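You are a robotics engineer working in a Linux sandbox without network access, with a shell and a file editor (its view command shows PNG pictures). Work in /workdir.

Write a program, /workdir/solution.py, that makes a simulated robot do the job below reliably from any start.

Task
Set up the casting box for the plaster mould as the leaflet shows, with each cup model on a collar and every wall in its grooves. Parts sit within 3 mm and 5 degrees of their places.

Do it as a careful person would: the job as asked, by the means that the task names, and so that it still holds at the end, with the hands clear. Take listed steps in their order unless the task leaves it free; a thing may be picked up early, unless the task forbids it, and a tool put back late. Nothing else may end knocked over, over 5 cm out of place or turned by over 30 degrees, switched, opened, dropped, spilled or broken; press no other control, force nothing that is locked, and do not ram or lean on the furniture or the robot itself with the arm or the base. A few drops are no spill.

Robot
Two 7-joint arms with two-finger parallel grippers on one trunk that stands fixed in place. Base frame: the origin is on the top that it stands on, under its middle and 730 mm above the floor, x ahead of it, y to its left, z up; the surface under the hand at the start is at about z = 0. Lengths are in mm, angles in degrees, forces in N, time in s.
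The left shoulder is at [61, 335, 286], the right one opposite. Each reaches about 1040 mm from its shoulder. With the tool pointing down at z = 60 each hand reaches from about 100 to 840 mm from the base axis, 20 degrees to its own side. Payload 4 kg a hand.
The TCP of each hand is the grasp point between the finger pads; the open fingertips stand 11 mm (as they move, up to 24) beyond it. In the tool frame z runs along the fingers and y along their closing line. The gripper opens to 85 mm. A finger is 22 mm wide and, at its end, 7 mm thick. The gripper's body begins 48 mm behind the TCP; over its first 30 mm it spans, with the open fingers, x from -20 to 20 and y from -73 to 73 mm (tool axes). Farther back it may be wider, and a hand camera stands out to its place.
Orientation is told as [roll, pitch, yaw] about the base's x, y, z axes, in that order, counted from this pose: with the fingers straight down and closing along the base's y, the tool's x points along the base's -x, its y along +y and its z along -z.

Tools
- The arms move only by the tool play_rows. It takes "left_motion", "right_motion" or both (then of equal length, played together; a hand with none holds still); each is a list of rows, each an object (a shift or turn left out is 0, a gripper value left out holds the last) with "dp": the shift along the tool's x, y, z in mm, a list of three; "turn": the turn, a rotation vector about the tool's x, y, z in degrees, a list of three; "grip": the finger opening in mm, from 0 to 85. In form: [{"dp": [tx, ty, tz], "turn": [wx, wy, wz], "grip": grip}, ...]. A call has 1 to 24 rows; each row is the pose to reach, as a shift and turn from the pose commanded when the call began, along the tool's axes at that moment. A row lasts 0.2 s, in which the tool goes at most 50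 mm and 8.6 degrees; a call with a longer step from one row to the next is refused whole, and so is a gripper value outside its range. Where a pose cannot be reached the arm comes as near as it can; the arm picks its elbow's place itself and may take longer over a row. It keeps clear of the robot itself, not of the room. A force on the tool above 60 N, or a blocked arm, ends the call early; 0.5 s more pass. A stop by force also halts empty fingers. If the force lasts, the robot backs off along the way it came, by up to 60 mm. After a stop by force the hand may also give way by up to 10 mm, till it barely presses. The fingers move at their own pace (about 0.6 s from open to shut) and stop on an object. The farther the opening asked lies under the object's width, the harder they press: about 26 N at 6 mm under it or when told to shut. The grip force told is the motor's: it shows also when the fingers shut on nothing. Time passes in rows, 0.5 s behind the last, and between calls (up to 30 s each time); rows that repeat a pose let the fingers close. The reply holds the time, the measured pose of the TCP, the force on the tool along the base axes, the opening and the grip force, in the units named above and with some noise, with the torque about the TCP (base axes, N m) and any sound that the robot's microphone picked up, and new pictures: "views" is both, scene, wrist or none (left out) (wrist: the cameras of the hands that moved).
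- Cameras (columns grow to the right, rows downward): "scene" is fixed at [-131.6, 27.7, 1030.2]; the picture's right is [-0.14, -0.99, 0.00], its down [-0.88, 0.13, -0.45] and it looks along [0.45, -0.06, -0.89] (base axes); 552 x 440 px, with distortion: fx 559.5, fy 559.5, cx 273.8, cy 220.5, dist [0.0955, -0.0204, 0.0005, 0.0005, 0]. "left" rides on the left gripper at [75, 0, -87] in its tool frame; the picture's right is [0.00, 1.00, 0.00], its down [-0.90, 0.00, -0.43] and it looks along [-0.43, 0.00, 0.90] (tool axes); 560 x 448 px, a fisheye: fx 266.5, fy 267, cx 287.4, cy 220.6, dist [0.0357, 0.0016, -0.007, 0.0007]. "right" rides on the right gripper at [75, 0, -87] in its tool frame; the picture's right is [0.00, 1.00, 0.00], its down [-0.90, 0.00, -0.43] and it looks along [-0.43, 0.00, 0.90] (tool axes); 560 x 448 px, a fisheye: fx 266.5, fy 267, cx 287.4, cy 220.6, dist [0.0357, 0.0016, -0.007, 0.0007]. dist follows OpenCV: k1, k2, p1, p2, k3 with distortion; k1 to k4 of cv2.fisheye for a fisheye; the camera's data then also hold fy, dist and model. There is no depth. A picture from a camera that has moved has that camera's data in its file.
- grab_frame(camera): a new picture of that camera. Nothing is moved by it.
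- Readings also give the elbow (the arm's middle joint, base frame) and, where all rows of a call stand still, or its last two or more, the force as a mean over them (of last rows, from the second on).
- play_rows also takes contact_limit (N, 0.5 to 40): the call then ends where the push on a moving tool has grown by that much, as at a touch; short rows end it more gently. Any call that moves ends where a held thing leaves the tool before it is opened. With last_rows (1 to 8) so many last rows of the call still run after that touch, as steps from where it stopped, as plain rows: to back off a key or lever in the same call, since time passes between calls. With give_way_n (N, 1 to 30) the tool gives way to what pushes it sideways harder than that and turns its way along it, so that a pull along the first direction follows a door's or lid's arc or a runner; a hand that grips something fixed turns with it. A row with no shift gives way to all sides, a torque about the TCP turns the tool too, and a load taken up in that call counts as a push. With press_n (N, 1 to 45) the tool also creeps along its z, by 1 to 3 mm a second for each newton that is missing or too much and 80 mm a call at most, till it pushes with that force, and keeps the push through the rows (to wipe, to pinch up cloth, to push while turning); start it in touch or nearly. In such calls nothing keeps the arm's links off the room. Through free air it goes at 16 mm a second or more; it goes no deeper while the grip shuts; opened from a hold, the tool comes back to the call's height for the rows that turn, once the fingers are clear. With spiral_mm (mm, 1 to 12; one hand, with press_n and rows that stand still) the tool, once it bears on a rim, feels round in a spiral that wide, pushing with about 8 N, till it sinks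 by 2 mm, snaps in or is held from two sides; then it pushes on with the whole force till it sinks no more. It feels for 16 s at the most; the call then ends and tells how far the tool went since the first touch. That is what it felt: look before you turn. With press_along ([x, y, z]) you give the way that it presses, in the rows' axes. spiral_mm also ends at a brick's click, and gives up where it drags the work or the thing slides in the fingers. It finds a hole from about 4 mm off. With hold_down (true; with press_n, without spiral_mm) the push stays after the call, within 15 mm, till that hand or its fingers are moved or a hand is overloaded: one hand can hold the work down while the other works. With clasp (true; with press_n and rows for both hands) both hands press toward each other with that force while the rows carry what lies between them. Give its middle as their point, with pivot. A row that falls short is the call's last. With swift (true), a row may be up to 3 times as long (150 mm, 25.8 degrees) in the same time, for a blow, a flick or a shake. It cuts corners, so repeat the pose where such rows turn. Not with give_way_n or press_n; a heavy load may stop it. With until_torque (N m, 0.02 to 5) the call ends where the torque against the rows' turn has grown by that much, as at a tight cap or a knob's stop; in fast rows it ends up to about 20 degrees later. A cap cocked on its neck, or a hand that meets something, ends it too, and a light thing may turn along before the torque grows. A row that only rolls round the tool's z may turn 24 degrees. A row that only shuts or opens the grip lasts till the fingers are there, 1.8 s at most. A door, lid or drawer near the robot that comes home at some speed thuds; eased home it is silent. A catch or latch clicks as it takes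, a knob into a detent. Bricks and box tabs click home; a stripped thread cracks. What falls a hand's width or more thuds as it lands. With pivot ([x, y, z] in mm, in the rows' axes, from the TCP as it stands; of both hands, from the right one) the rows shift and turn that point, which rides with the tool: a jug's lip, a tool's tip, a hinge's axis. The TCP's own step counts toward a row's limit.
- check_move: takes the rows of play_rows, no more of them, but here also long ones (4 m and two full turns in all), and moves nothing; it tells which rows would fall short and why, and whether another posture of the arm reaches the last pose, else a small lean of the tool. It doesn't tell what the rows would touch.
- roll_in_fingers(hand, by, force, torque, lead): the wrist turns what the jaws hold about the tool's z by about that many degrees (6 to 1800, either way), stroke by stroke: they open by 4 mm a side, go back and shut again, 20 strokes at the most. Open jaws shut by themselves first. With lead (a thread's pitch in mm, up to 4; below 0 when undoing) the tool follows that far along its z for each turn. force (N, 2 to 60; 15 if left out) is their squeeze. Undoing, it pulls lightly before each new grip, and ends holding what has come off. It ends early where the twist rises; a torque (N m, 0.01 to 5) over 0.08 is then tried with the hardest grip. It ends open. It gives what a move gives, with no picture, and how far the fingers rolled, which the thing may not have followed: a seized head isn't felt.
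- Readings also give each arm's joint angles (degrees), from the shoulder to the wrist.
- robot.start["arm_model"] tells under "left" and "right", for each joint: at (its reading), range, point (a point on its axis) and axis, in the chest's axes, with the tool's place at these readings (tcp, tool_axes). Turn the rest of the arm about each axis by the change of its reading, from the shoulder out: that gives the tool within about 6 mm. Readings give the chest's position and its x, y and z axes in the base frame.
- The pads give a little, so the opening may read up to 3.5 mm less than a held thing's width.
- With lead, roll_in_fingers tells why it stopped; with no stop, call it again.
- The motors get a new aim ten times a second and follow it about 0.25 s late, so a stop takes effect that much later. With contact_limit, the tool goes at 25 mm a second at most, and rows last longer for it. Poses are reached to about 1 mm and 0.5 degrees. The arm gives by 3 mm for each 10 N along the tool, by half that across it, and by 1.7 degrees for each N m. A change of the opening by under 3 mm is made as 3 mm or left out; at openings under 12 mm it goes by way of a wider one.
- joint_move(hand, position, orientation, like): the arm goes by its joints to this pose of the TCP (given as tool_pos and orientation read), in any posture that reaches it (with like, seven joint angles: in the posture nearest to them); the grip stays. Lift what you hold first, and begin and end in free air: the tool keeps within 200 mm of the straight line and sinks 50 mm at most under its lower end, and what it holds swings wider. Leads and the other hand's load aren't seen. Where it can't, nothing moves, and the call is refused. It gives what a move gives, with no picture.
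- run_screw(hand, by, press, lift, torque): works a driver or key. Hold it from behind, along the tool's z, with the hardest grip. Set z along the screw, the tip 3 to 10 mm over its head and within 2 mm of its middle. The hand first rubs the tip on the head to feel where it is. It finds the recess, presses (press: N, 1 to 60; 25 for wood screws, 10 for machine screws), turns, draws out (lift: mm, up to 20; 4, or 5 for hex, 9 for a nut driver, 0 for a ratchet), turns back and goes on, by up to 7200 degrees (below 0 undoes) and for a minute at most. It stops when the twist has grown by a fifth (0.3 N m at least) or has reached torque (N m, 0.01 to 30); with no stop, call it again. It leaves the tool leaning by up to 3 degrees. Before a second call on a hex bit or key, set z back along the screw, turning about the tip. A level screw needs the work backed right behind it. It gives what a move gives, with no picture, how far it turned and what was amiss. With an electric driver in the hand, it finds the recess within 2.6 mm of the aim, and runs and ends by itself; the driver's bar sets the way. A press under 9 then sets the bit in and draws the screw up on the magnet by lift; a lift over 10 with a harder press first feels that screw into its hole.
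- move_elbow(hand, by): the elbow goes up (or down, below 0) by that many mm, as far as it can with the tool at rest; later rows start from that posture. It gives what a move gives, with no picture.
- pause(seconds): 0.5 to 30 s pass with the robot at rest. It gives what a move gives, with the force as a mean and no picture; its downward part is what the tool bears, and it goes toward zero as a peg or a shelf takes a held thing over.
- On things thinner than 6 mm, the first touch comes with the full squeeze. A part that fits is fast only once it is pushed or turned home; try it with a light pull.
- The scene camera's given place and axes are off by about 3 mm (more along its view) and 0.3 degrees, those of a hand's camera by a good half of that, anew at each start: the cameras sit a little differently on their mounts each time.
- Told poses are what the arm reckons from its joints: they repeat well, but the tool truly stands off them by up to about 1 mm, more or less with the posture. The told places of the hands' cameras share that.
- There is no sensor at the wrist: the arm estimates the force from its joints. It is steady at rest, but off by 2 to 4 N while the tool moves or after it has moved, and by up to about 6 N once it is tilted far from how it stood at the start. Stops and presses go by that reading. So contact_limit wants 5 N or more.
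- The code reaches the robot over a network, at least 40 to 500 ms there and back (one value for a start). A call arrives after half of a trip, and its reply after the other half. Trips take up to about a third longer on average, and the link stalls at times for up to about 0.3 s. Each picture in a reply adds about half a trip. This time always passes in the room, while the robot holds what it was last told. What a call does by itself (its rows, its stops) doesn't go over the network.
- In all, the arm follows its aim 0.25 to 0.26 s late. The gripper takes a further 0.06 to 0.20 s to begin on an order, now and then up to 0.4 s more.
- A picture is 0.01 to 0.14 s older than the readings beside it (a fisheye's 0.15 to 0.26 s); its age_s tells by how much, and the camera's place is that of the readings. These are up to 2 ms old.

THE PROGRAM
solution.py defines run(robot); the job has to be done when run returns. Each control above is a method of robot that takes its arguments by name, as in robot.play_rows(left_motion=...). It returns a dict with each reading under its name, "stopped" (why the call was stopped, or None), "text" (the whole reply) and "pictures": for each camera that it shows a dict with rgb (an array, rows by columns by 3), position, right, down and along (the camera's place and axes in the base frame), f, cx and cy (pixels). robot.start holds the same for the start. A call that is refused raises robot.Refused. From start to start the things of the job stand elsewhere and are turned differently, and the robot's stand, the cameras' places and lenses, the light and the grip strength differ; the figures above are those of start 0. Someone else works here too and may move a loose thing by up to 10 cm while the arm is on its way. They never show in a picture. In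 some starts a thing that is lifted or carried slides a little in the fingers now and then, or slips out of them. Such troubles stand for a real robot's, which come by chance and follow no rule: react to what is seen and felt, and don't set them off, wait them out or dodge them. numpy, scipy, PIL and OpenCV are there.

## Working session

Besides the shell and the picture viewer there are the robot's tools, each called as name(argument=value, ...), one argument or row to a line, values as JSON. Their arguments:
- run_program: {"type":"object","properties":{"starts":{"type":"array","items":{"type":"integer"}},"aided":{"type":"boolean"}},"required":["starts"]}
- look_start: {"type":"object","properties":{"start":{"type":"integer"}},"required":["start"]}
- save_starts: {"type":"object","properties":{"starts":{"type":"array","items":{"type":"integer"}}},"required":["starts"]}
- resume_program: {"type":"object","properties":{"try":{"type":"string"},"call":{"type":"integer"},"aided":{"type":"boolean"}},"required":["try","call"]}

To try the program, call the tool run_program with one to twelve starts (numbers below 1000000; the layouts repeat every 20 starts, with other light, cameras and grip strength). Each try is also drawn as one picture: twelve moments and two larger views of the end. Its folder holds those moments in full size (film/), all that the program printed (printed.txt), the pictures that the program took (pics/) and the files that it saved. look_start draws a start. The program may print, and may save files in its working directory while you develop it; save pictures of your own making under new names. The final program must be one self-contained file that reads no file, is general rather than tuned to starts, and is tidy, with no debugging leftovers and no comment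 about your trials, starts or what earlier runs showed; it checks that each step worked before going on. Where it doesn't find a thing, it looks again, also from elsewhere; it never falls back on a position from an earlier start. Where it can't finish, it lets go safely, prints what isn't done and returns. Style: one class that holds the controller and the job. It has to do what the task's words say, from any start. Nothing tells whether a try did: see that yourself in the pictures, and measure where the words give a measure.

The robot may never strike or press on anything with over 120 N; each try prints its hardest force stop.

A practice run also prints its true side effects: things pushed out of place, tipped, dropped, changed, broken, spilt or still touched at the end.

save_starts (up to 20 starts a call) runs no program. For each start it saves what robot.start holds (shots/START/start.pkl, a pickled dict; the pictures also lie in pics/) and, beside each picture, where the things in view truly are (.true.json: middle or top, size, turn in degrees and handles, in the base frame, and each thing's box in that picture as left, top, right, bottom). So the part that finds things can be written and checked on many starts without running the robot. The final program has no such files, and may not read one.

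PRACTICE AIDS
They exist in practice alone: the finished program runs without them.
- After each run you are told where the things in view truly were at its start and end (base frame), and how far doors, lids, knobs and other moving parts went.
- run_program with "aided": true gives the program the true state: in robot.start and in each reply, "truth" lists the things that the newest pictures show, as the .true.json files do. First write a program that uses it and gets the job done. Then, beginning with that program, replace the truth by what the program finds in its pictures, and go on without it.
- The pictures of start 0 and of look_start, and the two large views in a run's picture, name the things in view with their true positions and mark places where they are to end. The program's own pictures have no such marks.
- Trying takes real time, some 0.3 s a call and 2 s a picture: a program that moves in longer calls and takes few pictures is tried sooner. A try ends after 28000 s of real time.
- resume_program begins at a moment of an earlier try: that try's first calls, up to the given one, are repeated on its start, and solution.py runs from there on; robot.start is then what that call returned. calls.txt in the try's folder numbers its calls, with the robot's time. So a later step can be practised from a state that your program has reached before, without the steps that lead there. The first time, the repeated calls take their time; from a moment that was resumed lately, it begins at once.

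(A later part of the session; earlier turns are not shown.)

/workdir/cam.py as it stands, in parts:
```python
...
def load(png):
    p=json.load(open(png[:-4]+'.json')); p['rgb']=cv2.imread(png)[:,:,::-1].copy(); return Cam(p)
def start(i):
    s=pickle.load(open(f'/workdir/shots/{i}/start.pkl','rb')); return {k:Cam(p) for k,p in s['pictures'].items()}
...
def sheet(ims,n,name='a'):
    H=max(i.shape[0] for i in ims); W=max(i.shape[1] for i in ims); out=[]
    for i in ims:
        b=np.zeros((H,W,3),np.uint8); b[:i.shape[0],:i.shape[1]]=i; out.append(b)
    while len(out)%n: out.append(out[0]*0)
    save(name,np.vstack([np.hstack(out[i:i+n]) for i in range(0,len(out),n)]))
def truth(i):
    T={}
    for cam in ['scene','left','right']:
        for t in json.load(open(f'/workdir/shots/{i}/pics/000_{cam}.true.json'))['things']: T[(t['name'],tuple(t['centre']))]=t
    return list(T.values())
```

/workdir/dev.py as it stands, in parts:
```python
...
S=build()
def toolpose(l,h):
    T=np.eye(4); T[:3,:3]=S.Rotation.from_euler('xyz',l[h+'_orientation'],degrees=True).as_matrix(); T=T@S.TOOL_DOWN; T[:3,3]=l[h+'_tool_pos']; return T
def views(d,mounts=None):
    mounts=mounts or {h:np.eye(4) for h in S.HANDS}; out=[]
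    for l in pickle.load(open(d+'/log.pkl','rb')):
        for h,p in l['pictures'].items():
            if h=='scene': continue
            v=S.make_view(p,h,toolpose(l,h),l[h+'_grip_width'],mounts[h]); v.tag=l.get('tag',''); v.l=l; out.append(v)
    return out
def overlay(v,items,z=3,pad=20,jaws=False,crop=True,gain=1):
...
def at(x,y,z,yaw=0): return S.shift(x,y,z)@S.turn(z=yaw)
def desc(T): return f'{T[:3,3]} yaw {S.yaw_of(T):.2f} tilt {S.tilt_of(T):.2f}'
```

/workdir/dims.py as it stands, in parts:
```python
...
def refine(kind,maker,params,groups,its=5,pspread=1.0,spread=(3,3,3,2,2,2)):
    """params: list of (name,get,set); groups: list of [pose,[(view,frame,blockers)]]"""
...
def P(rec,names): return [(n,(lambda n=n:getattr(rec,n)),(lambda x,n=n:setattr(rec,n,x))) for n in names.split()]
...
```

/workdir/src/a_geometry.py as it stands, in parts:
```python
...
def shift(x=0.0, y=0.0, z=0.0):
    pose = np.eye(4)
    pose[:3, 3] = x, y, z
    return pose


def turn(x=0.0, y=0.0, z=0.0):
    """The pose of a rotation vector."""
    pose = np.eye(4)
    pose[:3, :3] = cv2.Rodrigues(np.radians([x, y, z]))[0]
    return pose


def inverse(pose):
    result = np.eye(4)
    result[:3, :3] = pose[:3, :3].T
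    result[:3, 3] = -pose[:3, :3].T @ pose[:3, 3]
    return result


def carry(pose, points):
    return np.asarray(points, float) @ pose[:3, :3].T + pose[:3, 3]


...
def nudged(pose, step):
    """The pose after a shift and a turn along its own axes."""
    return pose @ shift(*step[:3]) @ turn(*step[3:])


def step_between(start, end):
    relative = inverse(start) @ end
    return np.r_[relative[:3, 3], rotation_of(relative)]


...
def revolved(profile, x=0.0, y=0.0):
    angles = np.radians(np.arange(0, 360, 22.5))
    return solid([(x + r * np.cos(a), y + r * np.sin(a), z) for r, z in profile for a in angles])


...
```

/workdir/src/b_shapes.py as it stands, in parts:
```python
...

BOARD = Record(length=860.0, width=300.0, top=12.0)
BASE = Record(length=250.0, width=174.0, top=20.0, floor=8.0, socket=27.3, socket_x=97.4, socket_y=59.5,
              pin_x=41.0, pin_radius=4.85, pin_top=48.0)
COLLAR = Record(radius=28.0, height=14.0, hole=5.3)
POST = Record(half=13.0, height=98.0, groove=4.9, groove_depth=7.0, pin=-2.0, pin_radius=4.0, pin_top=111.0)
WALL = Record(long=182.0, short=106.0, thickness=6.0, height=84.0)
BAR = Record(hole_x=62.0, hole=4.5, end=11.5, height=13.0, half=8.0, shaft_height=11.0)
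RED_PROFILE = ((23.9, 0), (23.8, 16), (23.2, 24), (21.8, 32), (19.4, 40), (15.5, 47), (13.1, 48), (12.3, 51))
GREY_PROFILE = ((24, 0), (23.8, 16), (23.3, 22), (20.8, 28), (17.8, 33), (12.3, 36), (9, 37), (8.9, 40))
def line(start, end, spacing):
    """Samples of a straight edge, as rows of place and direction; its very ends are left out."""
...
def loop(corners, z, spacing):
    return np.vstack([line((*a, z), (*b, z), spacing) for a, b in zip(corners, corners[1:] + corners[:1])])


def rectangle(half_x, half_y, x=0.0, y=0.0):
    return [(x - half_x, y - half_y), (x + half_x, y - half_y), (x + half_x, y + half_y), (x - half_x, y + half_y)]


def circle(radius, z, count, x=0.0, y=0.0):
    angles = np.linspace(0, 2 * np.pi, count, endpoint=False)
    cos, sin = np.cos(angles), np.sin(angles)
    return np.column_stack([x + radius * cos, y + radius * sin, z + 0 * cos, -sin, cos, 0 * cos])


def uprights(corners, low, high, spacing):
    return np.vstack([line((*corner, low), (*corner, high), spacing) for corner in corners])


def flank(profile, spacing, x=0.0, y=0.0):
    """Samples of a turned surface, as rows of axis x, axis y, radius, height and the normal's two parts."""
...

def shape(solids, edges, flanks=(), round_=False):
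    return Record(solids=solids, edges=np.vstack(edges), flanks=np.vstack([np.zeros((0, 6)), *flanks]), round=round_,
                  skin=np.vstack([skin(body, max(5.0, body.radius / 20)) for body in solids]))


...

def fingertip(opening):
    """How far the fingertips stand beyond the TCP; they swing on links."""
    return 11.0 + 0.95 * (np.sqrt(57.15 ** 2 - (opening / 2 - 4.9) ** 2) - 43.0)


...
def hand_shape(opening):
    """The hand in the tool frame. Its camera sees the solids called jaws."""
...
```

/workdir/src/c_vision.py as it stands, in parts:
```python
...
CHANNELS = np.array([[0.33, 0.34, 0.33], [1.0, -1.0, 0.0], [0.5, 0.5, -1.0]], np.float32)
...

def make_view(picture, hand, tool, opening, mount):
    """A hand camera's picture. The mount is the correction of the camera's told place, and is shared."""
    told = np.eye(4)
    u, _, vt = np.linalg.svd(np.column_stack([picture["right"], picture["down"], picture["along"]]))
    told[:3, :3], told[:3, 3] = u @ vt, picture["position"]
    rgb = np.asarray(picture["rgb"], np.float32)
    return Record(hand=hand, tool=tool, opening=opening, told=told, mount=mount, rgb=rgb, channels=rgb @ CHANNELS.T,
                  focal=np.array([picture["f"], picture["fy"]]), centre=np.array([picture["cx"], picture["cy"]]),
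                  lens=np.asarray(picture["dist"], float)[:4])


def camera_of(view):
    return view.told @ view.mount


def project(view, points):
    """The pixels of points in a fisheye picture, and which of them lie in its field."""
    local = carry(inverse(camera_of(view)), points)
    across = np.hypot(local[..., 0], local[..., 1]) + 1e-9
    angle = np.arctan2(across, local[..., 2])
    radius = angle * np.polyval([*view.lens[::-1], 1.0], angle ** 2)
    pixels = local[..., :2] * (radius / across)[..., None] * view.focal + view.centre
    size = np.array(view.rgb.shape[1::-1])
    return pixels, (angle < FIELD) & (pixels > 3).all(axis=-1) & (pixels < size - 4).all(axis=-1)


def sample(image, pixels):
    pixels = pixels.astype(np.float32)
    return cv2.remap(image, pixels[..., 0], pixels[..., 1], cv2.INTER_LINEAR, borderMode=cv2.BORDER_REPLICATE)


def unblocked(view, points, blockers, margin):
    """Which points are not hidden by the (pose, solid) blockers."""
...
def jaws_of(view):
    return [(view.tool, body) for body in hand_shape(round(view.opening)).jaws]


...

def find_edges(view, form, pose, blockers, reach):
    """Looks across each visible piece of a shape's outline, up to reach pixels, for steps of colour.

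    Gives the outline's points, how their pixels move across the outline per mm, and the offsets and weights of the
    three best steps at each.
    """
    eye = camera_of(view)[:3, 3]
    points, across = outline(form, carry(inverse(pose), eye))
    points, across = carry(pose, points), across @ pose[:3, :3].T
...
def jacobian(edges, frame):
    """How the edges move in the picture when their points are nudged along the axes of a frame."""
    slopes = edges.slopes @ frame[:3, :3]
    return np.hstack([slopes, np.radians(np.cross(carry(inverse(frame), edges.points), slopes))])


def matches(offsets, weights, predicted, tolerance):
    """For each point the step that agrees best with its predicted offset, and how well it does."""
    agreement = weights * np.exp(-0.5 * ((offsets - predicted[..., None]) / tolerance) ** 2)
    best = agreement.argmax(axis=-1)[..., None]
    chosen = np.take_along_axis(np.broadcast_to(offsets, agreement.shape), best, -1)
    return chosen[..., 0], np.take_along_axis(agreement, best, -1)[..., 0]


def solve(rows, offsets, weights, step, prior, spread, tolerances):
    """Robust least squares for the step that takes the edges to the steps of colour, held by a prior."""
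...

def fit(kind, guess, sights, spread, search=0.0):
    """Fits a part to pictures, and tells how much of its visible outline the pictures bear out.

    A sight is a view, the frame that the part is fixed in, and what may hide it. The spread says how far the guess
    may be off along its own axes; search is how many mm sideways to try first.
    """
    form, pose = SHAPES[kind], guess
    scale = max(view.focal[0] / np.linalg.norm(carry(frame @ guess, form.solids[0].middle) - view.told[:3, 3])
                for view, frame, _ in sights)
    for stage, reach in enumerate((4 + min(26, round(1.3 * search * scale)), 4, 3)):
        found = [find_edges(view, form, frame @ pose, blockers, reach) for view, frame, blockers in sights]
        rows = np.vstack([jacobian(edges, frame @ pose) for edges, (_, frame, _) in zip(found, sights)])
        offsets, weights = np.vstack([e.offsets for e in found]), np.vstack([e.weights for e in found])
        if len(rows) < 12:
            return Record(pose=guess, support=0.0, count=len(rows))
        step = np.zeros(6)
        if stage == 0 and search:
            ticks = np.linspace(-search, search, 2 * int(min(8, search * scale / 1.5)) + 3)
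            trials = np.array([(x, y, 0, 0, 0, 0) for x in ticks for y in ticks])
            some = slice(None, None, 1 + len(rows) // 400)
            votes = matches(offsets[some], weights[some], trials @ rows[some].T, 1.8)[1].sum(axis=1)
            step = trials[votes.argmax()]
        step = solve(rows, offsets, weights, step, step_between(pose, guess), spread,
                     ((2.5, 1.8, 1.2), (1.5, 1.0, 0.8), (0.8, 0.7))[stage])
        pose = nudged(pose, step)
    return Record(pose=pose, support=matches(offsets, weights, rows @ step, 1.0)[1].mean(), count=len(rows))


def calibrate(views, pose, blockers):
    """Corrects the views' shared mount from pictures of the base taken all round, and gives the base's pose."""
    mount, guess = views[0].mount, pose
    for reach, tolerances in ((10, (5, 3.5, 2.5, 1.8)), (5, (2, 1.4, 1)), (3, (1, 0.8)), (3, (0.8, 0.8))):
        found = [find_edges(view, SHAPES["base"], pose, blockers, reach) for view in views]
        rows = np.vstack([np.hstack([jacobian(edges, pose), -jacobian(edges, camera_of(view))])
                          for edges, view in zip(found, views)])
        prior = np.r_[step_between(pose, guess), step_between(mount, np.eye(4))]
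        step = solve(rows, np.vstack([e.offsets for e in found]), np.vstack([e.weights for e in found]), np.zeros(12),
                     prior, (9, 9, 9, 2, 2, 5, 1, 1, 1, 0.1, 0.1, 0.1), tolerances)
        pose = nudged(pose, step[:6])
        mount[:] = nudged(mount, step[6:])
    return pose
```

View /workdir/view/a.png

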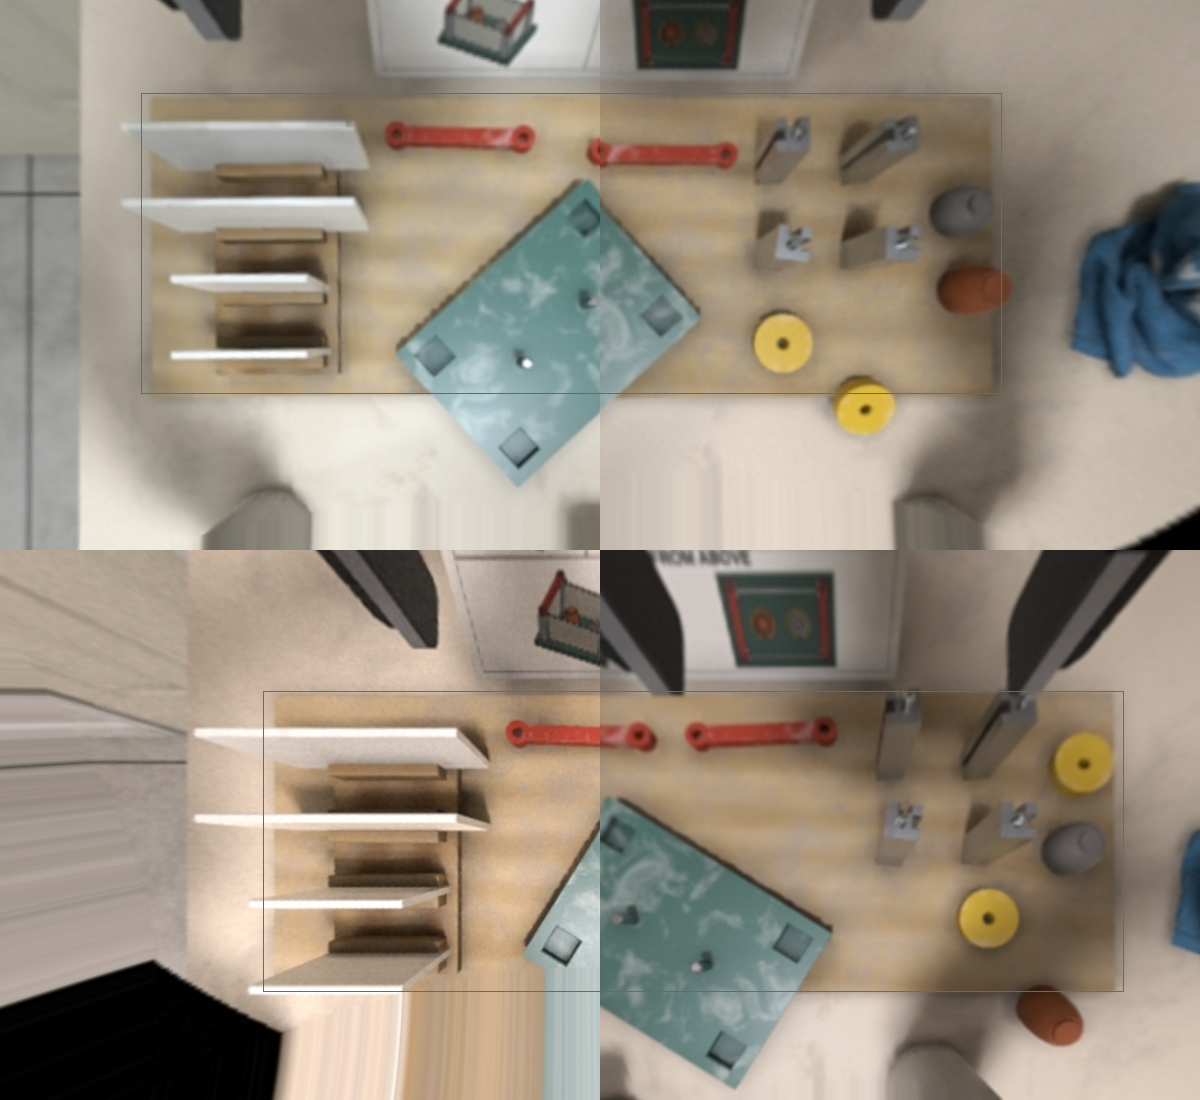

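```bash
cd /workdir && sed -i 's/BOARD = Record(length=860.0/BOARD = Record(length=840.0/' src/b_shapes.py && cat > t6.py <<'E'
from dev import *
import pickle,collections
D=collections.defaultdict(list)
def chroma(c): c=np.log(c+6.0); return np.array([c[...,0]-c[...,1],c[...,1]-c[...,2]]).T
for i in range(20):
    s=pickle.load(open(f'shots/{i}/start.pkl','rb')); T=truth(i)
    for h in S.HANDS:
        v=S.make_view(s['pictures'][h],h,toolpose(s,h),85,np.eye(4))
        ref=v.rgb[400:440,230:340].reshape(-1,3).mean(0); rgb=v.rgb*ref.mean()/ref
        px=v.rgb[20:300:4,100:460:4].reshape(-1,3); sat=np.linalg.norm(chroma(px),axis=1); keep=(px.mean(1)>np.percentile(px.mean(1),60))&(px.max(1)<250); ref2=np.median(px[keep],0)
        D['ref'].append(np.r_[chroma(ref),chroma(ref2),0,0,ref.mean()])
        for t in T:
            n=t['name']; x,y,_=t['centre']; z=t['foot_top_z'][1]
            if n=='cup model': n+=str(t['size'][2]); z-=10
            if n=='casting base': z=32; y+=30
            if n=='model collar': x+=15
            if n=='corner post': z=110; 
            if n=='wall holder': n='wood'; y-=130; z=12
            p,ok=S.project(v,np.array([[x,y,z]],float))
            if ok[0] and S.unblocked(v,np.array([[x,y,z]],float),S.jaws_of(v),3)[0] and abs(y-v.tool[1,3])<250:
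                a,b=np.round(p[0]).astype(int); m=lambda im:np.median(im[b-1:b+2,a-1:a+2].reshape(-1,3),0)
                D[n].append(np.r_[chroma(m(v.rgb)),chroma(m(rgb)),chroma(m(v.rgb))-chroma(ref2),m(v.rgb).mean()])
for n,a in D.items():
    a=np.array(a); print(n.ljust(14),len(a),'med',np.median(a,0),'\n'+' '*18+'lo ',np.percentile(a,4,axis=0),'\n'+' '*18+'hi ',np.percentile(a,96,axis=0))
E
python t6.py
```

```text
ref            40 med [ 0.07  0.08  0.11  0.11  0.    0.   25.83] 
                  lo  [ 0.01  0.03  0.05  0.04  0.    0.   19.98] 
                  hi  [ 0.13  0.13  0.15  0.17  0.    0.   30.81]
casting base   38 med [ -0.19   0.03  -0.28  -0.05  -0.3   -0.07 111.  ] 
                  lo  [-0.3  -0.01 -0.36 -0.08 -0.39 -0.14 92.39] 
                  hi  [ -0.05   0.09  -0.14  -0.02  -0.16  -0.03 157.48]
long wall      39 med [  0.05   0.04  -0.03  -0.05  -0.06  -0.05 192.33] 
                  lo  [ -0.01   0.    -0.08  -0.09  -0.1   -0.1  113.33] 
                  hi  [  0.13   0.15   0.04   0.09   0.02   0.09 238.52]
short wall     39 med [  0.02   0.02  -0.05  -0.06  -0.07  -0.06 221.67] 
                  lo  [ -0.01  -0.01  -0.09  -0.1   -0.11  -0.13 126.67] 
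                  hi  [  0.07   0.06  -0.    -0.01  -0.03  -0.01 253.83]
tie bar        61 med [ 0.86  0.21  0.77  0.13  0.76  0.11 89.67] 
                  lo  [ 0.77  0.17  0.71  0.1   0.68  0.04 67.13] 
                  hi  [  0.94   0.28   0.83   0.18   0.8    0.17 107.4 ]
wood           10 med [  0.11   0.14   0.05   0.08   0.03   0.07 151.  ] 
                  lo  [ -0.05   0.05  -0.11  -0.02  -0.13  -0.   115.29] 
                  hi  [  0.15   0.19   0.06   0.1    0.04   0.1  176.64]
model collar   34 med [  0.19   0.77   0.09   0.67   0.07   0.64 156.  ] 
                  lo  [  0.11   0.54   0.06   0.45   0.05   0.39 122.04] 
                  hi  [  0.24   1.01   0.13   0.91   0.09   0.86 173.24]
cup model51.0  11 med [ 0.51  0.32  0.43  0.25  0.4   0.19 92.33] 
                  lo  [ 0.43  0.29  0.38  0.19  0.36  0.15 54.27] 
                  hi  [  0.6    0.43   0.51   0.36   0.47   0.3  115.4 ]
cup model40.0  15 med [ 0.05  0.01 -0.03 -0.08 -0.06 -0.11 94.  ] 
                  lo  [-0.03 -0.01 -0.06 -0.12 -0.08 -0.17 78.28] 
                  hi  [  0.11   0.06  -0.02  -0.04  -0.04  -0.08 132.91]
corner post    76 med [ 0.05  0.05 -0.04 -0.06 -0.07 -0.1  91.  ] 
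                  lo  [-0.04 -0.03 -0.08 -0.11 -0.11 -0.17 61.  ] 
                  hi  [  0.11   0.13   0.02   0.02  -0.01  -0.02 122.67]
mould board    19 med [ -0.21   0.06  -0.28  -0.03  -0.32  -0.06 107.67] 
                  lo  [-0.33  0.01 -0.37 -0.07 -0.39 -0.13 73.52] 
                  hi  [  0.16   0.24   0.08   0.15   0.05   0.1  147.43]
```

```bash
cd /workdir && python - <<'E'
s=open('src/b_shapes.py').read()
a=s.index('def shape(solids'); b=s.index('def fingertip(')
s=s[:a]+'''def shape(solids, edges, tint, period, flanks=(), girth=None):
    """A part's model.

    The tint is the logarithm of red over green and of green over blue. The part looks alike, or nearly, when it is
    turned by the period; 0 stands for a round one. The girth is its outline from above, where its edges don't give it.
    """
    edges = np.vstack(edges)
    return Record(solids=solids, edges=edges, tint=np.array(tint), period=period,
                  flanks=np.vstack([np.zeros((0, 6)), *flanks]), girth=edges if girth is None else np.vstack(girth),
                  skin=np.vstack([skin(body, max(5.0, body.radius / 20)) for body in solids]))


def board_shape():
    x, y = BOARD.length / 2, BOARD.width / 2
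    return shape([box((-x, x), (-y, y), (0, BOARD.top))], [loop(rectangle(x, y), BOARD.top, 6)], (0.08, 0.17), 180)


def base_shape():
    x, y = BASE.length / 2, BASE.width / 2
    pin = ((BASE.pin_radius, BASE.top), (BASE.pin_radius, BASE.pin_top))
    top = [loop(rectangle(x, y), BASE.top, 3)]
    top += [loop(rectangle(BASE.socket / 2, BASE.socket / 2, a * BASE.socket_x, b * BASE.socket_y), BASE.top, 4)
            for a, b in product((-1, 1), repeat=2)]
    pins = [circle(BASE.pin_radius, BASE.pin_top - 1, 12, a * BASE.pin_x) for a in (-1, 1)]
    return shape([box((-x, x), (-y, y), (0, BASE.top))] + [revolved(pin, a * BASE.pin_x) for a in (-1, 1)],
                 [*top, *pins, loop(rectangle(x, y), 0, 8)], (-0.28, -0.05), 180,
                 [flank(pin, 4, a * BASE.pin_x) for a in (-1, 1)], top)


def collar_shape():
    profile = ((COLLAR.radius, 0), (COLLAR.radius, COLLAR.height))
    rims = [circle(radius, z, count) for z in (COLLAR.height, 0) for radius, count in
            ((COLLAR.radius, 72), (COLLAR.hole, 20))]
    return shape([revolved(profile)], rims, (0.09, 0.67), 0, [flank(profile, 3)], rims[:3])


def cup_shape(profile, tint):
    foot, top = circle(*profile[0], 60), circle(*profile[-1], 36)
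    return shape([revolved(profile)], [foot, top], tint, 0, [flank(profile, 1.5)], [foot, circle(*profile[2], 60)])


def post_shape():
    """The grooves lie in the faces toward +x and +y."""
    h, g, d = POST.half, POST.groove, POST.half - POST.groove_depth
    top = [(-h, -h), (h, -h), (h, -g), (d, -g), (d, g), (h, g), (h, h), (g, h), (g, d), (-g, d), (-g, h), (-h, h)]
    pin = ((POST.pin_radius, POST.height), (POST.pin_radius, POST.pin_top))
    edges = [loop(top, POST.height, 1.8), loop(rectangle(h, h), 0, 2), uprights(rectangle(h, h), 0, POST.height, 4),
             circle(POST.pin_radius, POST.pin_top - 1, 10, POST.pin, POST.pin)]
    return shape([box((-h, h), (-h, h), (0, POST.height)), revolved(pin, POST.pin, POST.pin)], edges, (-0.02, -0.02),
                 90, [flank(pin, 3, POST.pin, POST.pin)], [loop(rectangle(h, h), z, 2) for z in (0, POST.height)])


def wall_shape(length):
    x, y = length / 2, WALL.thickness / 2
    top = [loop(rectangle(x, y), WALL.height, 3)]
    top += [line((a * x, -y, WALL.height), (a * x, y, WALL.height), 0.6) for a in (-1, 1)]
    return shape([box((-x, x), (-y, y), (0, WALL.height))], [*top, uprights(rectangle(x, y), 20, WALL.height, 4)],
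                 (-0.03, -0.04), 180, girth=top)


def bar_shape():
    end = ((BAR.end, 0), (BAR.end, BAR.height))
    x = BAR.hole_x - np.sqrt(BAR.end ** 2 - BAR.half ** 2)
    edges = [line((-x, y, z), (x, y, z), 3) for y in (-BAR.half, BAR.half) for z in (0, BAR.shaft_height)]
    for side in (-BAR.hole_x, BAR.hole_x):
        rims = np.vstack([circle(BAR.end, z, 36, side) for z in (0, BAR.height)])
        edges += [rims[np.abs(rims[:, 0]) > x + 1], circle(BAR.hole, BAR.height, 20, side)]
    solids = [box((-x, x), (-BAR.half, BAR.half), (0, BAR.shaft_height))]
    return shape(solids + [revolved(end, side) for side in (-BAR.hole_x, BAR.hole_x)], edges, (0.77, 0.13), 180)


SHAPES = {"board": board_shape(), "base": base_shape(), "collar": collar_shape(),
          "red cup": cup_shape(RED_PROFILE, (0.45, 0.26)), "grey cup": cup_shape(GREY_PROFILE, (-0.03, -0.07)),
          "post": post_shape(), "long wall": wall_shape(WALL.long), "short wall": wall_shape(WALL.short),
          "tie bar": bar_shape()}


def solids_of(kind, pose):
    return [(pose, body) for body in SHAPES[kind].solids]


'''+s[b:]
open('src/b_shapes.py','w').write(s)

s=open('src/c_vision.py').read()
a=s.index('def make_view('); b=s.index('def camera_of(')
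s=s[:a]+'''def make_view(picture, tool, opening, mount):
    """A hand camera's picture. The mount is the correction of the camera's told place, and is shared.

    The gripper's body, at the bottom of the picture, serves as the grey that tints are counted from.
    """
    told = np.eye(4)
    u, _, vt = np.linalg.svd(np.column_stack([picture["right"], picture["down"], picture["along"]]))
    told[:3, :3], told[:3, 3] = u @ vt, picture["position"]
    rgb = np.asarray(picture["rgb"], np.float32)
    tints = -np.diff(np.log(cv2.GaussianBlur(rgb, (0, 0), 1.0) + 6.0), axis=2)
    rows, columns = rgb.shape[:2]
    grey = np.median(tints[rows * 9 // 10:, columns * 2 // 5:columns * 3 // 5], axis=(0, 1))
    return Record(tool=tool, opening=opening, told=told, mount=mount, channels=rgb @ CHANNELS.T, tints=tints - grey,
                  size=np.array([columns, rows]), focal=np.array([picture["f"], picture["fy"]]),
                  centre=np.array([picture["cx"], picture["cy"]]), lens=np.asarray(picture["dist"], float)[:4])


'''+s[b:]
s=s.replace("    size = np.array(view.rgb.shape[1::-1])\n","").replace("(pixels < size - 4)","(pixels < view.size - 4)")
a=s.index('def fit('); b=s.index('def calibrate(')
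s=s[:a]+'''def best_trial(rows, offsets, weights, search):
    """Of a grid of steps, as wide as the search, the one that the most edges agree with."""
    some = slice(None, None, 1 + len(rows) // 300)
    counts = np.minimum(6, np.ceil(search * np.percentile(np.abs(rows), 90, axis=0) / 2.0)).astype(int)
    trials = np.array(list(product(*[np.arange(-n, n + 1) * wide / max(n, 1) for wide, n in zip(search, counts)])))
    return trials[matches(offsets[some], weights[some], trials @ rows[some].T, 1.8)[1].sum(axis=1).argmax()]


def fit(kind, guess, sights, spread, search=(0,) * 6, pivot=np.eye(4)):
    """Fits a part to pictures, and tells how much of its visible outline the pictures bear out.

    A sight is a view, the frame that the part is fixed in, and what may hide it. Spread and search are shifts and
    turns along the axes of the pivot, a frame on the part: how far the guess may be off, and how far to try first.
    """
    form, pose, search = SHAPES[kind], guess, np.array(search, float)
    body = form.solids[0]
    scale = max(view.focal[0] / np.linalg.norm(carry(frame @ guess, body.middle) - view.told[:3, 3])
                for view, frame, _ in sights)
    widest = 1.2 * scale * (search[:3].max() + np.radians(search[3:].max()) * body.radius)
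    for stage, tolerances in enumerate(((2.5, 1.8, 1.2), (1.5, 1.0, 0.8), (0.8, 0.7))):
        reach = (4 + min(28, round(widest)), 4, 3)[stage]
        found = [find_edges(view, form, frame @ pose, blockers, reach) for view, frame, blockers in sights]
        rows = np.vstack([jacobian(edges, frame @ pose @ pivot) for edges, (_, frame, _) in zip(found, sights)])
        offsets, weights = np.vstack([e.offsets for e in found]), np.vstack([e.weights for e in found])
        if len(rows) < 12:
            return Record(pose=guess, support=0.0, count=len(rows))
        step = best_trial(rows, offsets, weights, search) if stage == 0 else np.zeros(6)
        step = solve(rows, offsets, weights, step, step_between(pose @ pivot, guess @ pivot), spread, tolerances)
        pose = nudged(pose @ pivot, step) @ inverse(pivot)
    return Record(pose=pose, support=matches(offsets, weights, rows @ step, 1.0)[1].mean(), count=len(rows))


def tint_error(kind, pose, sights):
    """How far the tint that the pictures show on a part's surface lies from its own."""
    form, tints = SHAPES[kind], [np.zeros((0, 2))]
    for view, frame, blockers in sights:
        points = carry(frame @ pose, form.skin[::1 + len(form.skin) // 150])
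        pixels, seen = project(view, points)
        seen[seen] = unblocked(view, points[seen], solids_of(kind, frame @ pose), -1.0)
        seen[seen] = unblocked(view, points[seen], jaws_of(view) + blockers, 1.5)
        tints.append(sample(view.tints, pixels[None])[0, seen])
    tints = np.vstack(tints)
    return np.linalg.norm(np.median(tints, axis=0) - form.tint) if len(tints) else np.inf


'''+s[b:]
s=s.replace("def find_edges(view, form, pose, blockers, reach):","def find_edges(view, form, pose, blockers, reach):")
open('src/c_vision.py','w').write(s)
s=open('dev.py').read()
s=s.replace("v=S.make_view(p,h,toolpose(l,h),l[h+'_grip_width'],mounts[h]); v.tag","v=S.make_view(p,toolpose(l,h),l[h+'_grip_width'],mounts[h]); v.hand=h; v.rgb=p['rgb']; v.tag")
s+='''
def startviews(i):
    s=pickle.load(open(f'/workdir/shots/{i}/start.pkl','rb')); out=[]
    for h in S.HANDS:
        v=S.make_view(s['pictures'][h],toolpose(s,h),85,np.eye(4)); v.rgb=s['pictures'][h]['rgb']; out.append(v)
    return out
'''
open('dev.py','w').write(s)
E
cat > t7.py <<'E'
from dims import *
V=views('runs/008_start18'); B=[v for v in V if v.tag=='base']; tag={v.tag:v for v in V}
T=S.calibrate(B,at(267,51,12,-47),[]); print(desc(T))
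# post and bar heights with their feet held on the board
si=[(tag[k],I,[]) for k in ('post high','post near','post at','collar high','collar near','bar high','bar near')]
r=S.fit('post',at(348,-166,12,-97),si,(3,3,.05,.1,.1,2),(3,3,0,0,0,0)); g=[[r.pose,si]]
refine('post',S.post_shape,P(S.POST,'half height groove groove_depth pin pin_radius pin_top'),g,spread=(2,2,.05,.1,.1,1)); print(desc(g[0][0]))
ims=[cv2.resize(overlay(v,[('post',g[0][0],[])],5,8),(450,450),interpolation=cv2.INTER_AREA) for v,_,_ in si[1:3]]
si=[(tag[k],I,[]) for k in ('bar high','bar near','bar at')]+[(v,I,[]) for v in B]
r=S.fit('tie bar',at(447,-61,12,90),si,(3,3,.05,.1,.1,2),(3,3,0,0,0,0)); g=[[r.pose,si]]
refine('tie bar',S.bar_shape,P(S.BAR,'hole_x hole end height half shaft_height'),g,spread=(2,2,.05,.1,.1,1)); print(desc(g[0][0]))
for k in ('bar side','bar side2','post side','post side2'):
    v=tag[k]; n=k.split()[0]; p=S.project(v,S.carry(toolpose(v.l,'right'),[0,0,17 if n=='bar' else 45]))[0].astype(int)
    ims.append(cv2.resize(np.clip(v.rgb[max(0,p[1]-90):p[1]+90,p[0]-90:p[0]+90]*1.3,0,255).astype(np.uint8),(450,450),interpolation=cv2.INTER_CUBIC))
W=views('runs/010_start18'); si=[(v,I,[]) for v in W if v.tag in('walls','wall near','wall at')]
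for n,k,x in (('long wall','long',369),('short wall','short',309)):
    r=S.fit(n,at(x,319,24,-89),si,(3,3,1,1,1,2),(3,3,0,0,0,0)); g=[[r.pose,si]]
    refine(n,lambda:S.wall_shape(getattr(S.WALL,k)),P(S.WALL,k+' thickness'),g,spread=(2,2,1,1,1,1)); print(desc(g[0][0]))
sheet(ims,3)
E
python t7.py
```

```text
[267.74  51.36  12.32] yaw -47.50 tilt 0.04
post {'half': 12.97, 'height': 97.18, 'groove': 4.98, 'groove_depth': 6.93, 'pin': -2.05, 'pin_radius': 3.98, 'pin_top': 111.63} support 0.64
[ 348.23 -166.07   11.98] yaw -98.10 tilt 0.16
tie bar {'hole_x': 61.89, 'hole': 4.42, 'end': 11.45, 'height': 12.72, 'half': 7.92, 'shaft_height': 12.48} support 0.84
[447.44 -61.05  12.25] yaw 89.55 tilt 0.22
long wall {'long': 180.88, 'thickness': 5.81} support 0.79
[367.6  319.37  22.75] yaw -89.79 tilt 1.32
short wall {'short': 105.31, 'thickness': 5.49} support 0.76
[309.87 318.49  23.24] yaw -89.62 tilt 0.40
```

View /workdir/view/a.png

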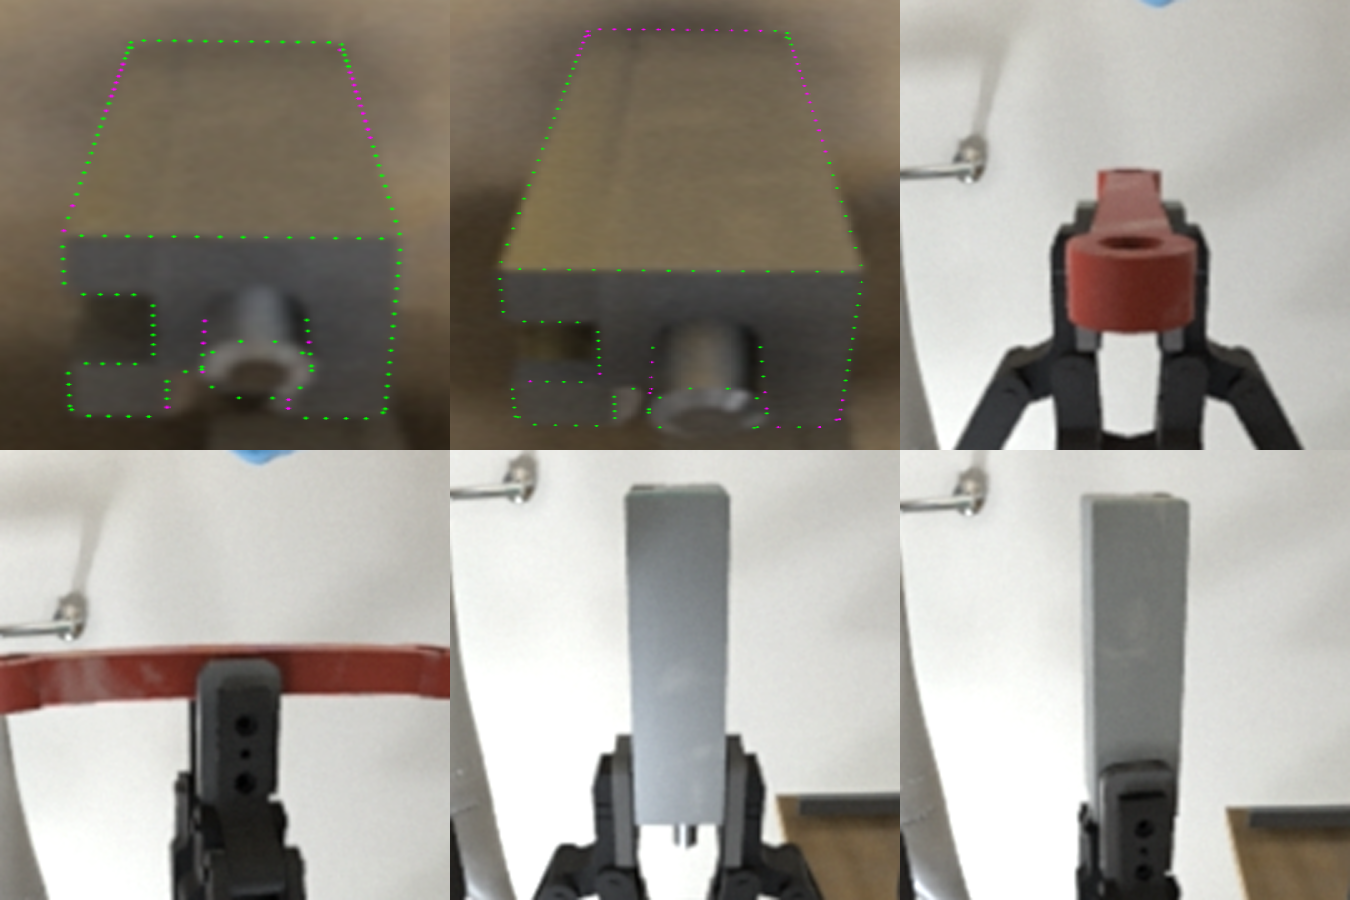

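```bash
cd /workdir && python - <<'E'
s=open('src/b_shapes.py').read()
s=s.replace("POST = Record(half=13.0, height=98.0, groove=4.9, groove_depth=7.0, pin=-2.0, pin_radius=4.0, pin_top=111.0)","POST = Record(half=13.0, height=97.0, chamfer=2.0, groove=5.0, groove_depth=7.0, pin=-2.0, pin_radius=4.0,\n              pin_top=111.0)")
s=s.replace(", half=8.0, shaft_height=11.0)",", half=8.0)").replace("BAR.shaft_height","BAR.height")
s=s.replace("""    edges = [loop(top, POST.height, 1.8), loop(rectangle(h, h), 0, 2), uprights(rectangle(h, h), 0, POST.height, 4),
             circle(POST.pin_radius, POST.pin_top - 1, 10, POST.pin, POST.pin)]""","""    edges = [loop(top, POST.height, 1.5), loop(rectangle(h, h), POST.chamfer, 1.5),
             uprights(rectangle(h, h), POST.chamfer, POST.height, 4),
             circle(POST.pin_radius, POST.pin_top - 0.7, 12, POST.pin, POST.pin)]""")
open('src/b_shapes.py','w').write(s)
E
cat > src/d_search.py <<'E'


# ---------------------------------------------------------------- searching the table

CELL = 2.0
GRID = np.stack(np.meshgrid(np.arange(30, 600, CELL), np.arange(-640, 640, CELL), indexing="ij"), -1)
TINT_TOLERANCE = 0.22


def open_field(view):
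    """The part of a picture that the hand's own jaws leave free."""
    field = np.ones(view.size[::-1], np.float32)
    for body in hand_shape(round(view.opening)).jaws:
        pixels = project(view, carry(view.tool, skin(body, 10.0)))[0]
        cv2.fillConvexPoly(field, cv2.convexHull(pixels.round().astype(np.int32)), 0.0)
    return cv2.erode(field, np.ones((11, 11), np.uint8))


def level_map(view, z):
    """A picture laid flat on the level z: its edges as doubled angles, its tints, and how well it sees each cell."""
    if z not in view.levels:
        if view.field is None:
            view.field = open_field(view)
        points = np.dstack([GRID, np.full(GRID.shape[:2], z)]).astype(np.float32)
        pixels, seen = project(view, points)
        rays = camera_of(view)[:3, 3] - points
        sharpness = (rays[..., 2] / np.linalg.norm(rays, axis=2)) ** 4
        channels = cv2.GaussianBlur(sample(cv2.GaussianBlur(view.channels, (0, 0), 0.8), pixels), (0, 0), 0.6)
        dx, dy = np.gradient(channels, axis=(0, 1))
        xx, xy, yy = (dx * dx).sum(axis=2), (dx * dy).sum(axis=2), (dy * dy).sum(axis=2)
        edges = np.dstack([xx - yy, 2 * xy]) / (xx + yy + (1.0 + 0.025 * channels[..., 0]) ** 2)[..., None]
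        layers = np.dstack([edges, sample(view.tints, pixels), seen * sample(view.field, pixels) * sharpness])
        view.levels[z] = layers.astype(np.float16)
    return view.levels[z].astype(np.float32)


def edge_map(views, z, tint):
    """The edges on the level z that border on the tint, as the mean over the views."""
    total, weight = 0.0, 0.03
    for view in views:
        layers = level_map(view, z)
        likeness = np.exp(-((layers[..., 2:4] - tint) ** 2).sum(axis=2) / TINT_TOLERANCE ** 2).astype(np.float32)
        total = total + layers[..., :2] * (cv2.dilate(likeness, np.ones((5, 5), np.uint8)) * layers[..., 4])[..., None]
        weight = weight + layers[..., 4]
    return total / weight[..., None]


def stencil(samples, half):
    """Samples of level edges, drawn as the doubled angles of their normals."""
    layers = np.zeros((2 * half + 1, 2 * half + 1, 2), np.float32)
    doubled = -np.column_stack([samples[:, 3] ** 2 - samples[:, 4] ** 2, 2 * samples[:, 3] * samples[:, 4]])
    cells = samples[:, :2] / CELL + half
    for corner in product((0, 1), repeat=2):
        index = np.floor(cells).astype(int) + corner
        np.add.at(layers, tuple(index.T), doubled * (1 - np.abs(cells - index)).prod(axis=1)[:, None])
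    return layers


def proposals(kind, views, floor, allowed, count, headings=None):
    """The upright poses on a floor, in the allowed cells, at which the views best show a part's girth."""
    form = SHAPES[kind]
    half = int(np.linalg.norm(form.girth[:, :2], axis=1).max() / CELL) + 2
    maps = {z: edge_map(views, floor + z, form.tint) for z in np.unique(form.girth[:, 2])}
    if headings is None:
        headings = np.arange(0, form.period or 1, np.degrees(1.8 / half))
    scores, yaws = np.zeros(GRID.shape[:2]), np.zeros(GRID.shape[:2])
    for heading in headings:
        samples = np.hstack([carry(turn(z=heading), form.girth[:, :3]), carry(turn(z=heading), form.girth[:, 3:])])
        stencils = {z: stencil(samples[form.girth[:, 2] == z], half) for z in maps}
        score = sum(cv2.filter2D(maps[z][..., k], -1, stencils[z][..., k], borderType=cv2.BORDER_CONSTANT)
                    for z in maps for k in (0, 1)) * allowed / len(samples)
        yaws[score > scores] = heading
        scores = np.maximum(scores, score)
    poses = []
    while len(poses) < count and scores.max() > 0.08:
        cell = np.unravel_index(scores.argmax(), scores.shape)
        poses.append(shift(*GRID[cell], floor) @ turn(z=yaws[cell]))
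        poses[-1] = (poses[-1], scores.max())
        scores[np.linalg.norm(GRID - GRID[cell], axis=2) < 20] = 0
    return poses
E
sed -i 's/lens=np.asarray(picture\["dist"\], float)\[:4\])/lens=np.asarray(picture["dist"], float)[:4],\n                  field=None, levels={})/' src/c_vision.py
cat > t8.py <<'E'
from dev import *
import time
NAME={'base':'casting base','collar':'model collar','red cup':'cup model','grey cup':'cup model','post':'corner post','long wall':'long wall','short wall':'short wall','tie bar':'tie bar'}
for i in map(int,sys.argv[1:]):
    V=startviews(i); T=truth(i); t=time.time()
    bx=max(t['centre'][0] for t in T if t['name']=='long wall')-75; by=[t for t in T if t['name']=='long wall'][0]['centre'][1]-290
    p=S.proposals('board',V,0,1,2,np.arange(84,96.1,0.75)); print(i,'board',[(desc(a),round(b,2)) for a,b in p],bx,by)
    for kind in NAME:
        tt=[t for t in T if t['name']==NAME[kind] and (kind[-3:]!='cup' or (t['size'][2]>45)==(kind=='red cup'))]
        p=S.proposals(kind,V,24 if 'wall' in kind else 12,S.GRID[...,0]<bx+150,len(tt)+2)
        print('  ',kind,' '.join('%.2f/%d'%(b,min(np.linalg.norm(a[:2,3]-t['centre'][:2]) for t in tt)) for a,b in p),end=' |')
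    print(round(time.time()-t,1))
E
python t8.py 0 3 6 15 18 2>&1 | cut -c1-700
```

```text
0 board [('[360. -32.   0.] yaw 90.00 tilt 0.00', np.float64(0.43)), ('[360.  54.   0.] yaw 90.00 tilt 0.00', np.float64(0.36))] 360.0 -35.0
   base 0.55/2 0.25/50 0.24/54 |   collar 0.40/1 0.33/3 0.24/22 0.08/19 |   red cup 0.58/2 0.16/22 0.09/519 |   grey cup 0.53/1 0.27/215 0.25/707 |   post 0.39/1 0.31/415 0.31/3 0.27/412 0.26/408 0.26/2 |   long wall 0.75/5 0.75/5 0.60/241 0.58/295 |   short wall 0.77/3 0.70/3 0.58/126 0.57/73 |   tie bar 0.55/5 0.50/2 0.33/31 0.31/26 |16.3
3 board [('[306. -94.   0.] yaw 90.00 tilt 0.00', np.float64(0.45)), ('[306. -18.   0.] yaw 90.00 tilt 0.00', np.float64(0.33))] 309.0 -93.0
   base 0.66/3 0.32/44 0.32/39 |   collar 0.72/2 0.54/3 0.17/18 0.10/22 |   red cup 0.51/2 0.25/17 0.22/23 |   grey cup 0.50/4 0.30/167 0.25/274 |   post 0.45/2 0.33/2 0.28/116 0.25/253 0.25/467 0.24/289 |   long wall 0.73/4 0.73/2 0.63/23 0.54/19 |   short wall 0.63/2 0.57/121 0.57/68 0.53/23 |   tie bar 0.63/2 0.58/3 0.37/56 0.35/28 |15.5
6 board [('[310.  64.   0.] yaw 90.00 tilt 0.00', np.float64(0.41)), ('[310. 146.   0.] yaw 90.00 tilt 0.00', np.float64(0.35))] 310.0 65.0
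   base 0.60/1 0.31/43 0.29/41 |   collar 0.58/2 0.40/2 0.22/20 0.16/22 |   red cup 0.31/7 0.18/30 0.11/28 |   grey cup 0.29/483 0.28/183 0.28/3 |   post 0.36/2 0.32/2 0.29/626 0.29/2 0.26/315 0.24/1 |   long wall 0.73/3 0.72/3 0.57/21 0.55/19 |   short wall 0.73/3 0.71/1 0.59/69 0.58/123 |   tie bar 0.61/1 0.59/3 0.36/22 0.34/23 |17.7
15 board [('[306.  62.   0.] yaw 90.00 tilt 0.00', np.float64(0.45)), ('[306. 142.   0.] yaw 90.00 tilt 0.00', np.float64(0.39))] 310.0 65.0
   base 0.70/4 0.30/34 0.29/37 |   collar 0.61/6 0.48/8 0.25/28 0.24/26 |   red cup 0.12/522 0.11/613 0.09/432 |   grey cup 0.66/3 0.32/551 0.27/612 |   post 0.32/4 0.30/111 0.28/335 0.27/414 0.27/402 0.27/417 |   long wall 0.77/5 0.68/5 0.56/936 0.56/23 |   short wall 0.77/5 0.72/4 0.61/68 0.56/122 |   tie bar 0.58/4 0.57/3 0.37/53 0.32/17 |14.2
18 board [('[354.  30.   0.] yaw 90.00 tilt 0.00', np.float64(0.39)), ('[354. 100.   0.] yaw 90.00 tilt 0.00', np.float64(0.35))] 354.0 29.0
   base 0.61/3 0.28/53 0.27/45 |   collar 0.58/6 0.56/3 0.08/21 0.08/23 |   red cup 0.43/6 0.21/23 0.15/18 |   grey cup 0.37/6 0.28/544 0.26/499 |   post 0.31/5 0.26/4 0.26/423 0.26/5 0.25/6 0.24/423 |   long wall 0.69/1 0.58/1 0.53/19 0.53/21 |   short wall 0.68/2 0.67/2 0.57/69 0.51/20 |   tie bar 0.61/3 0.55/3 0.32/28 0.32/21 |14.3
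```

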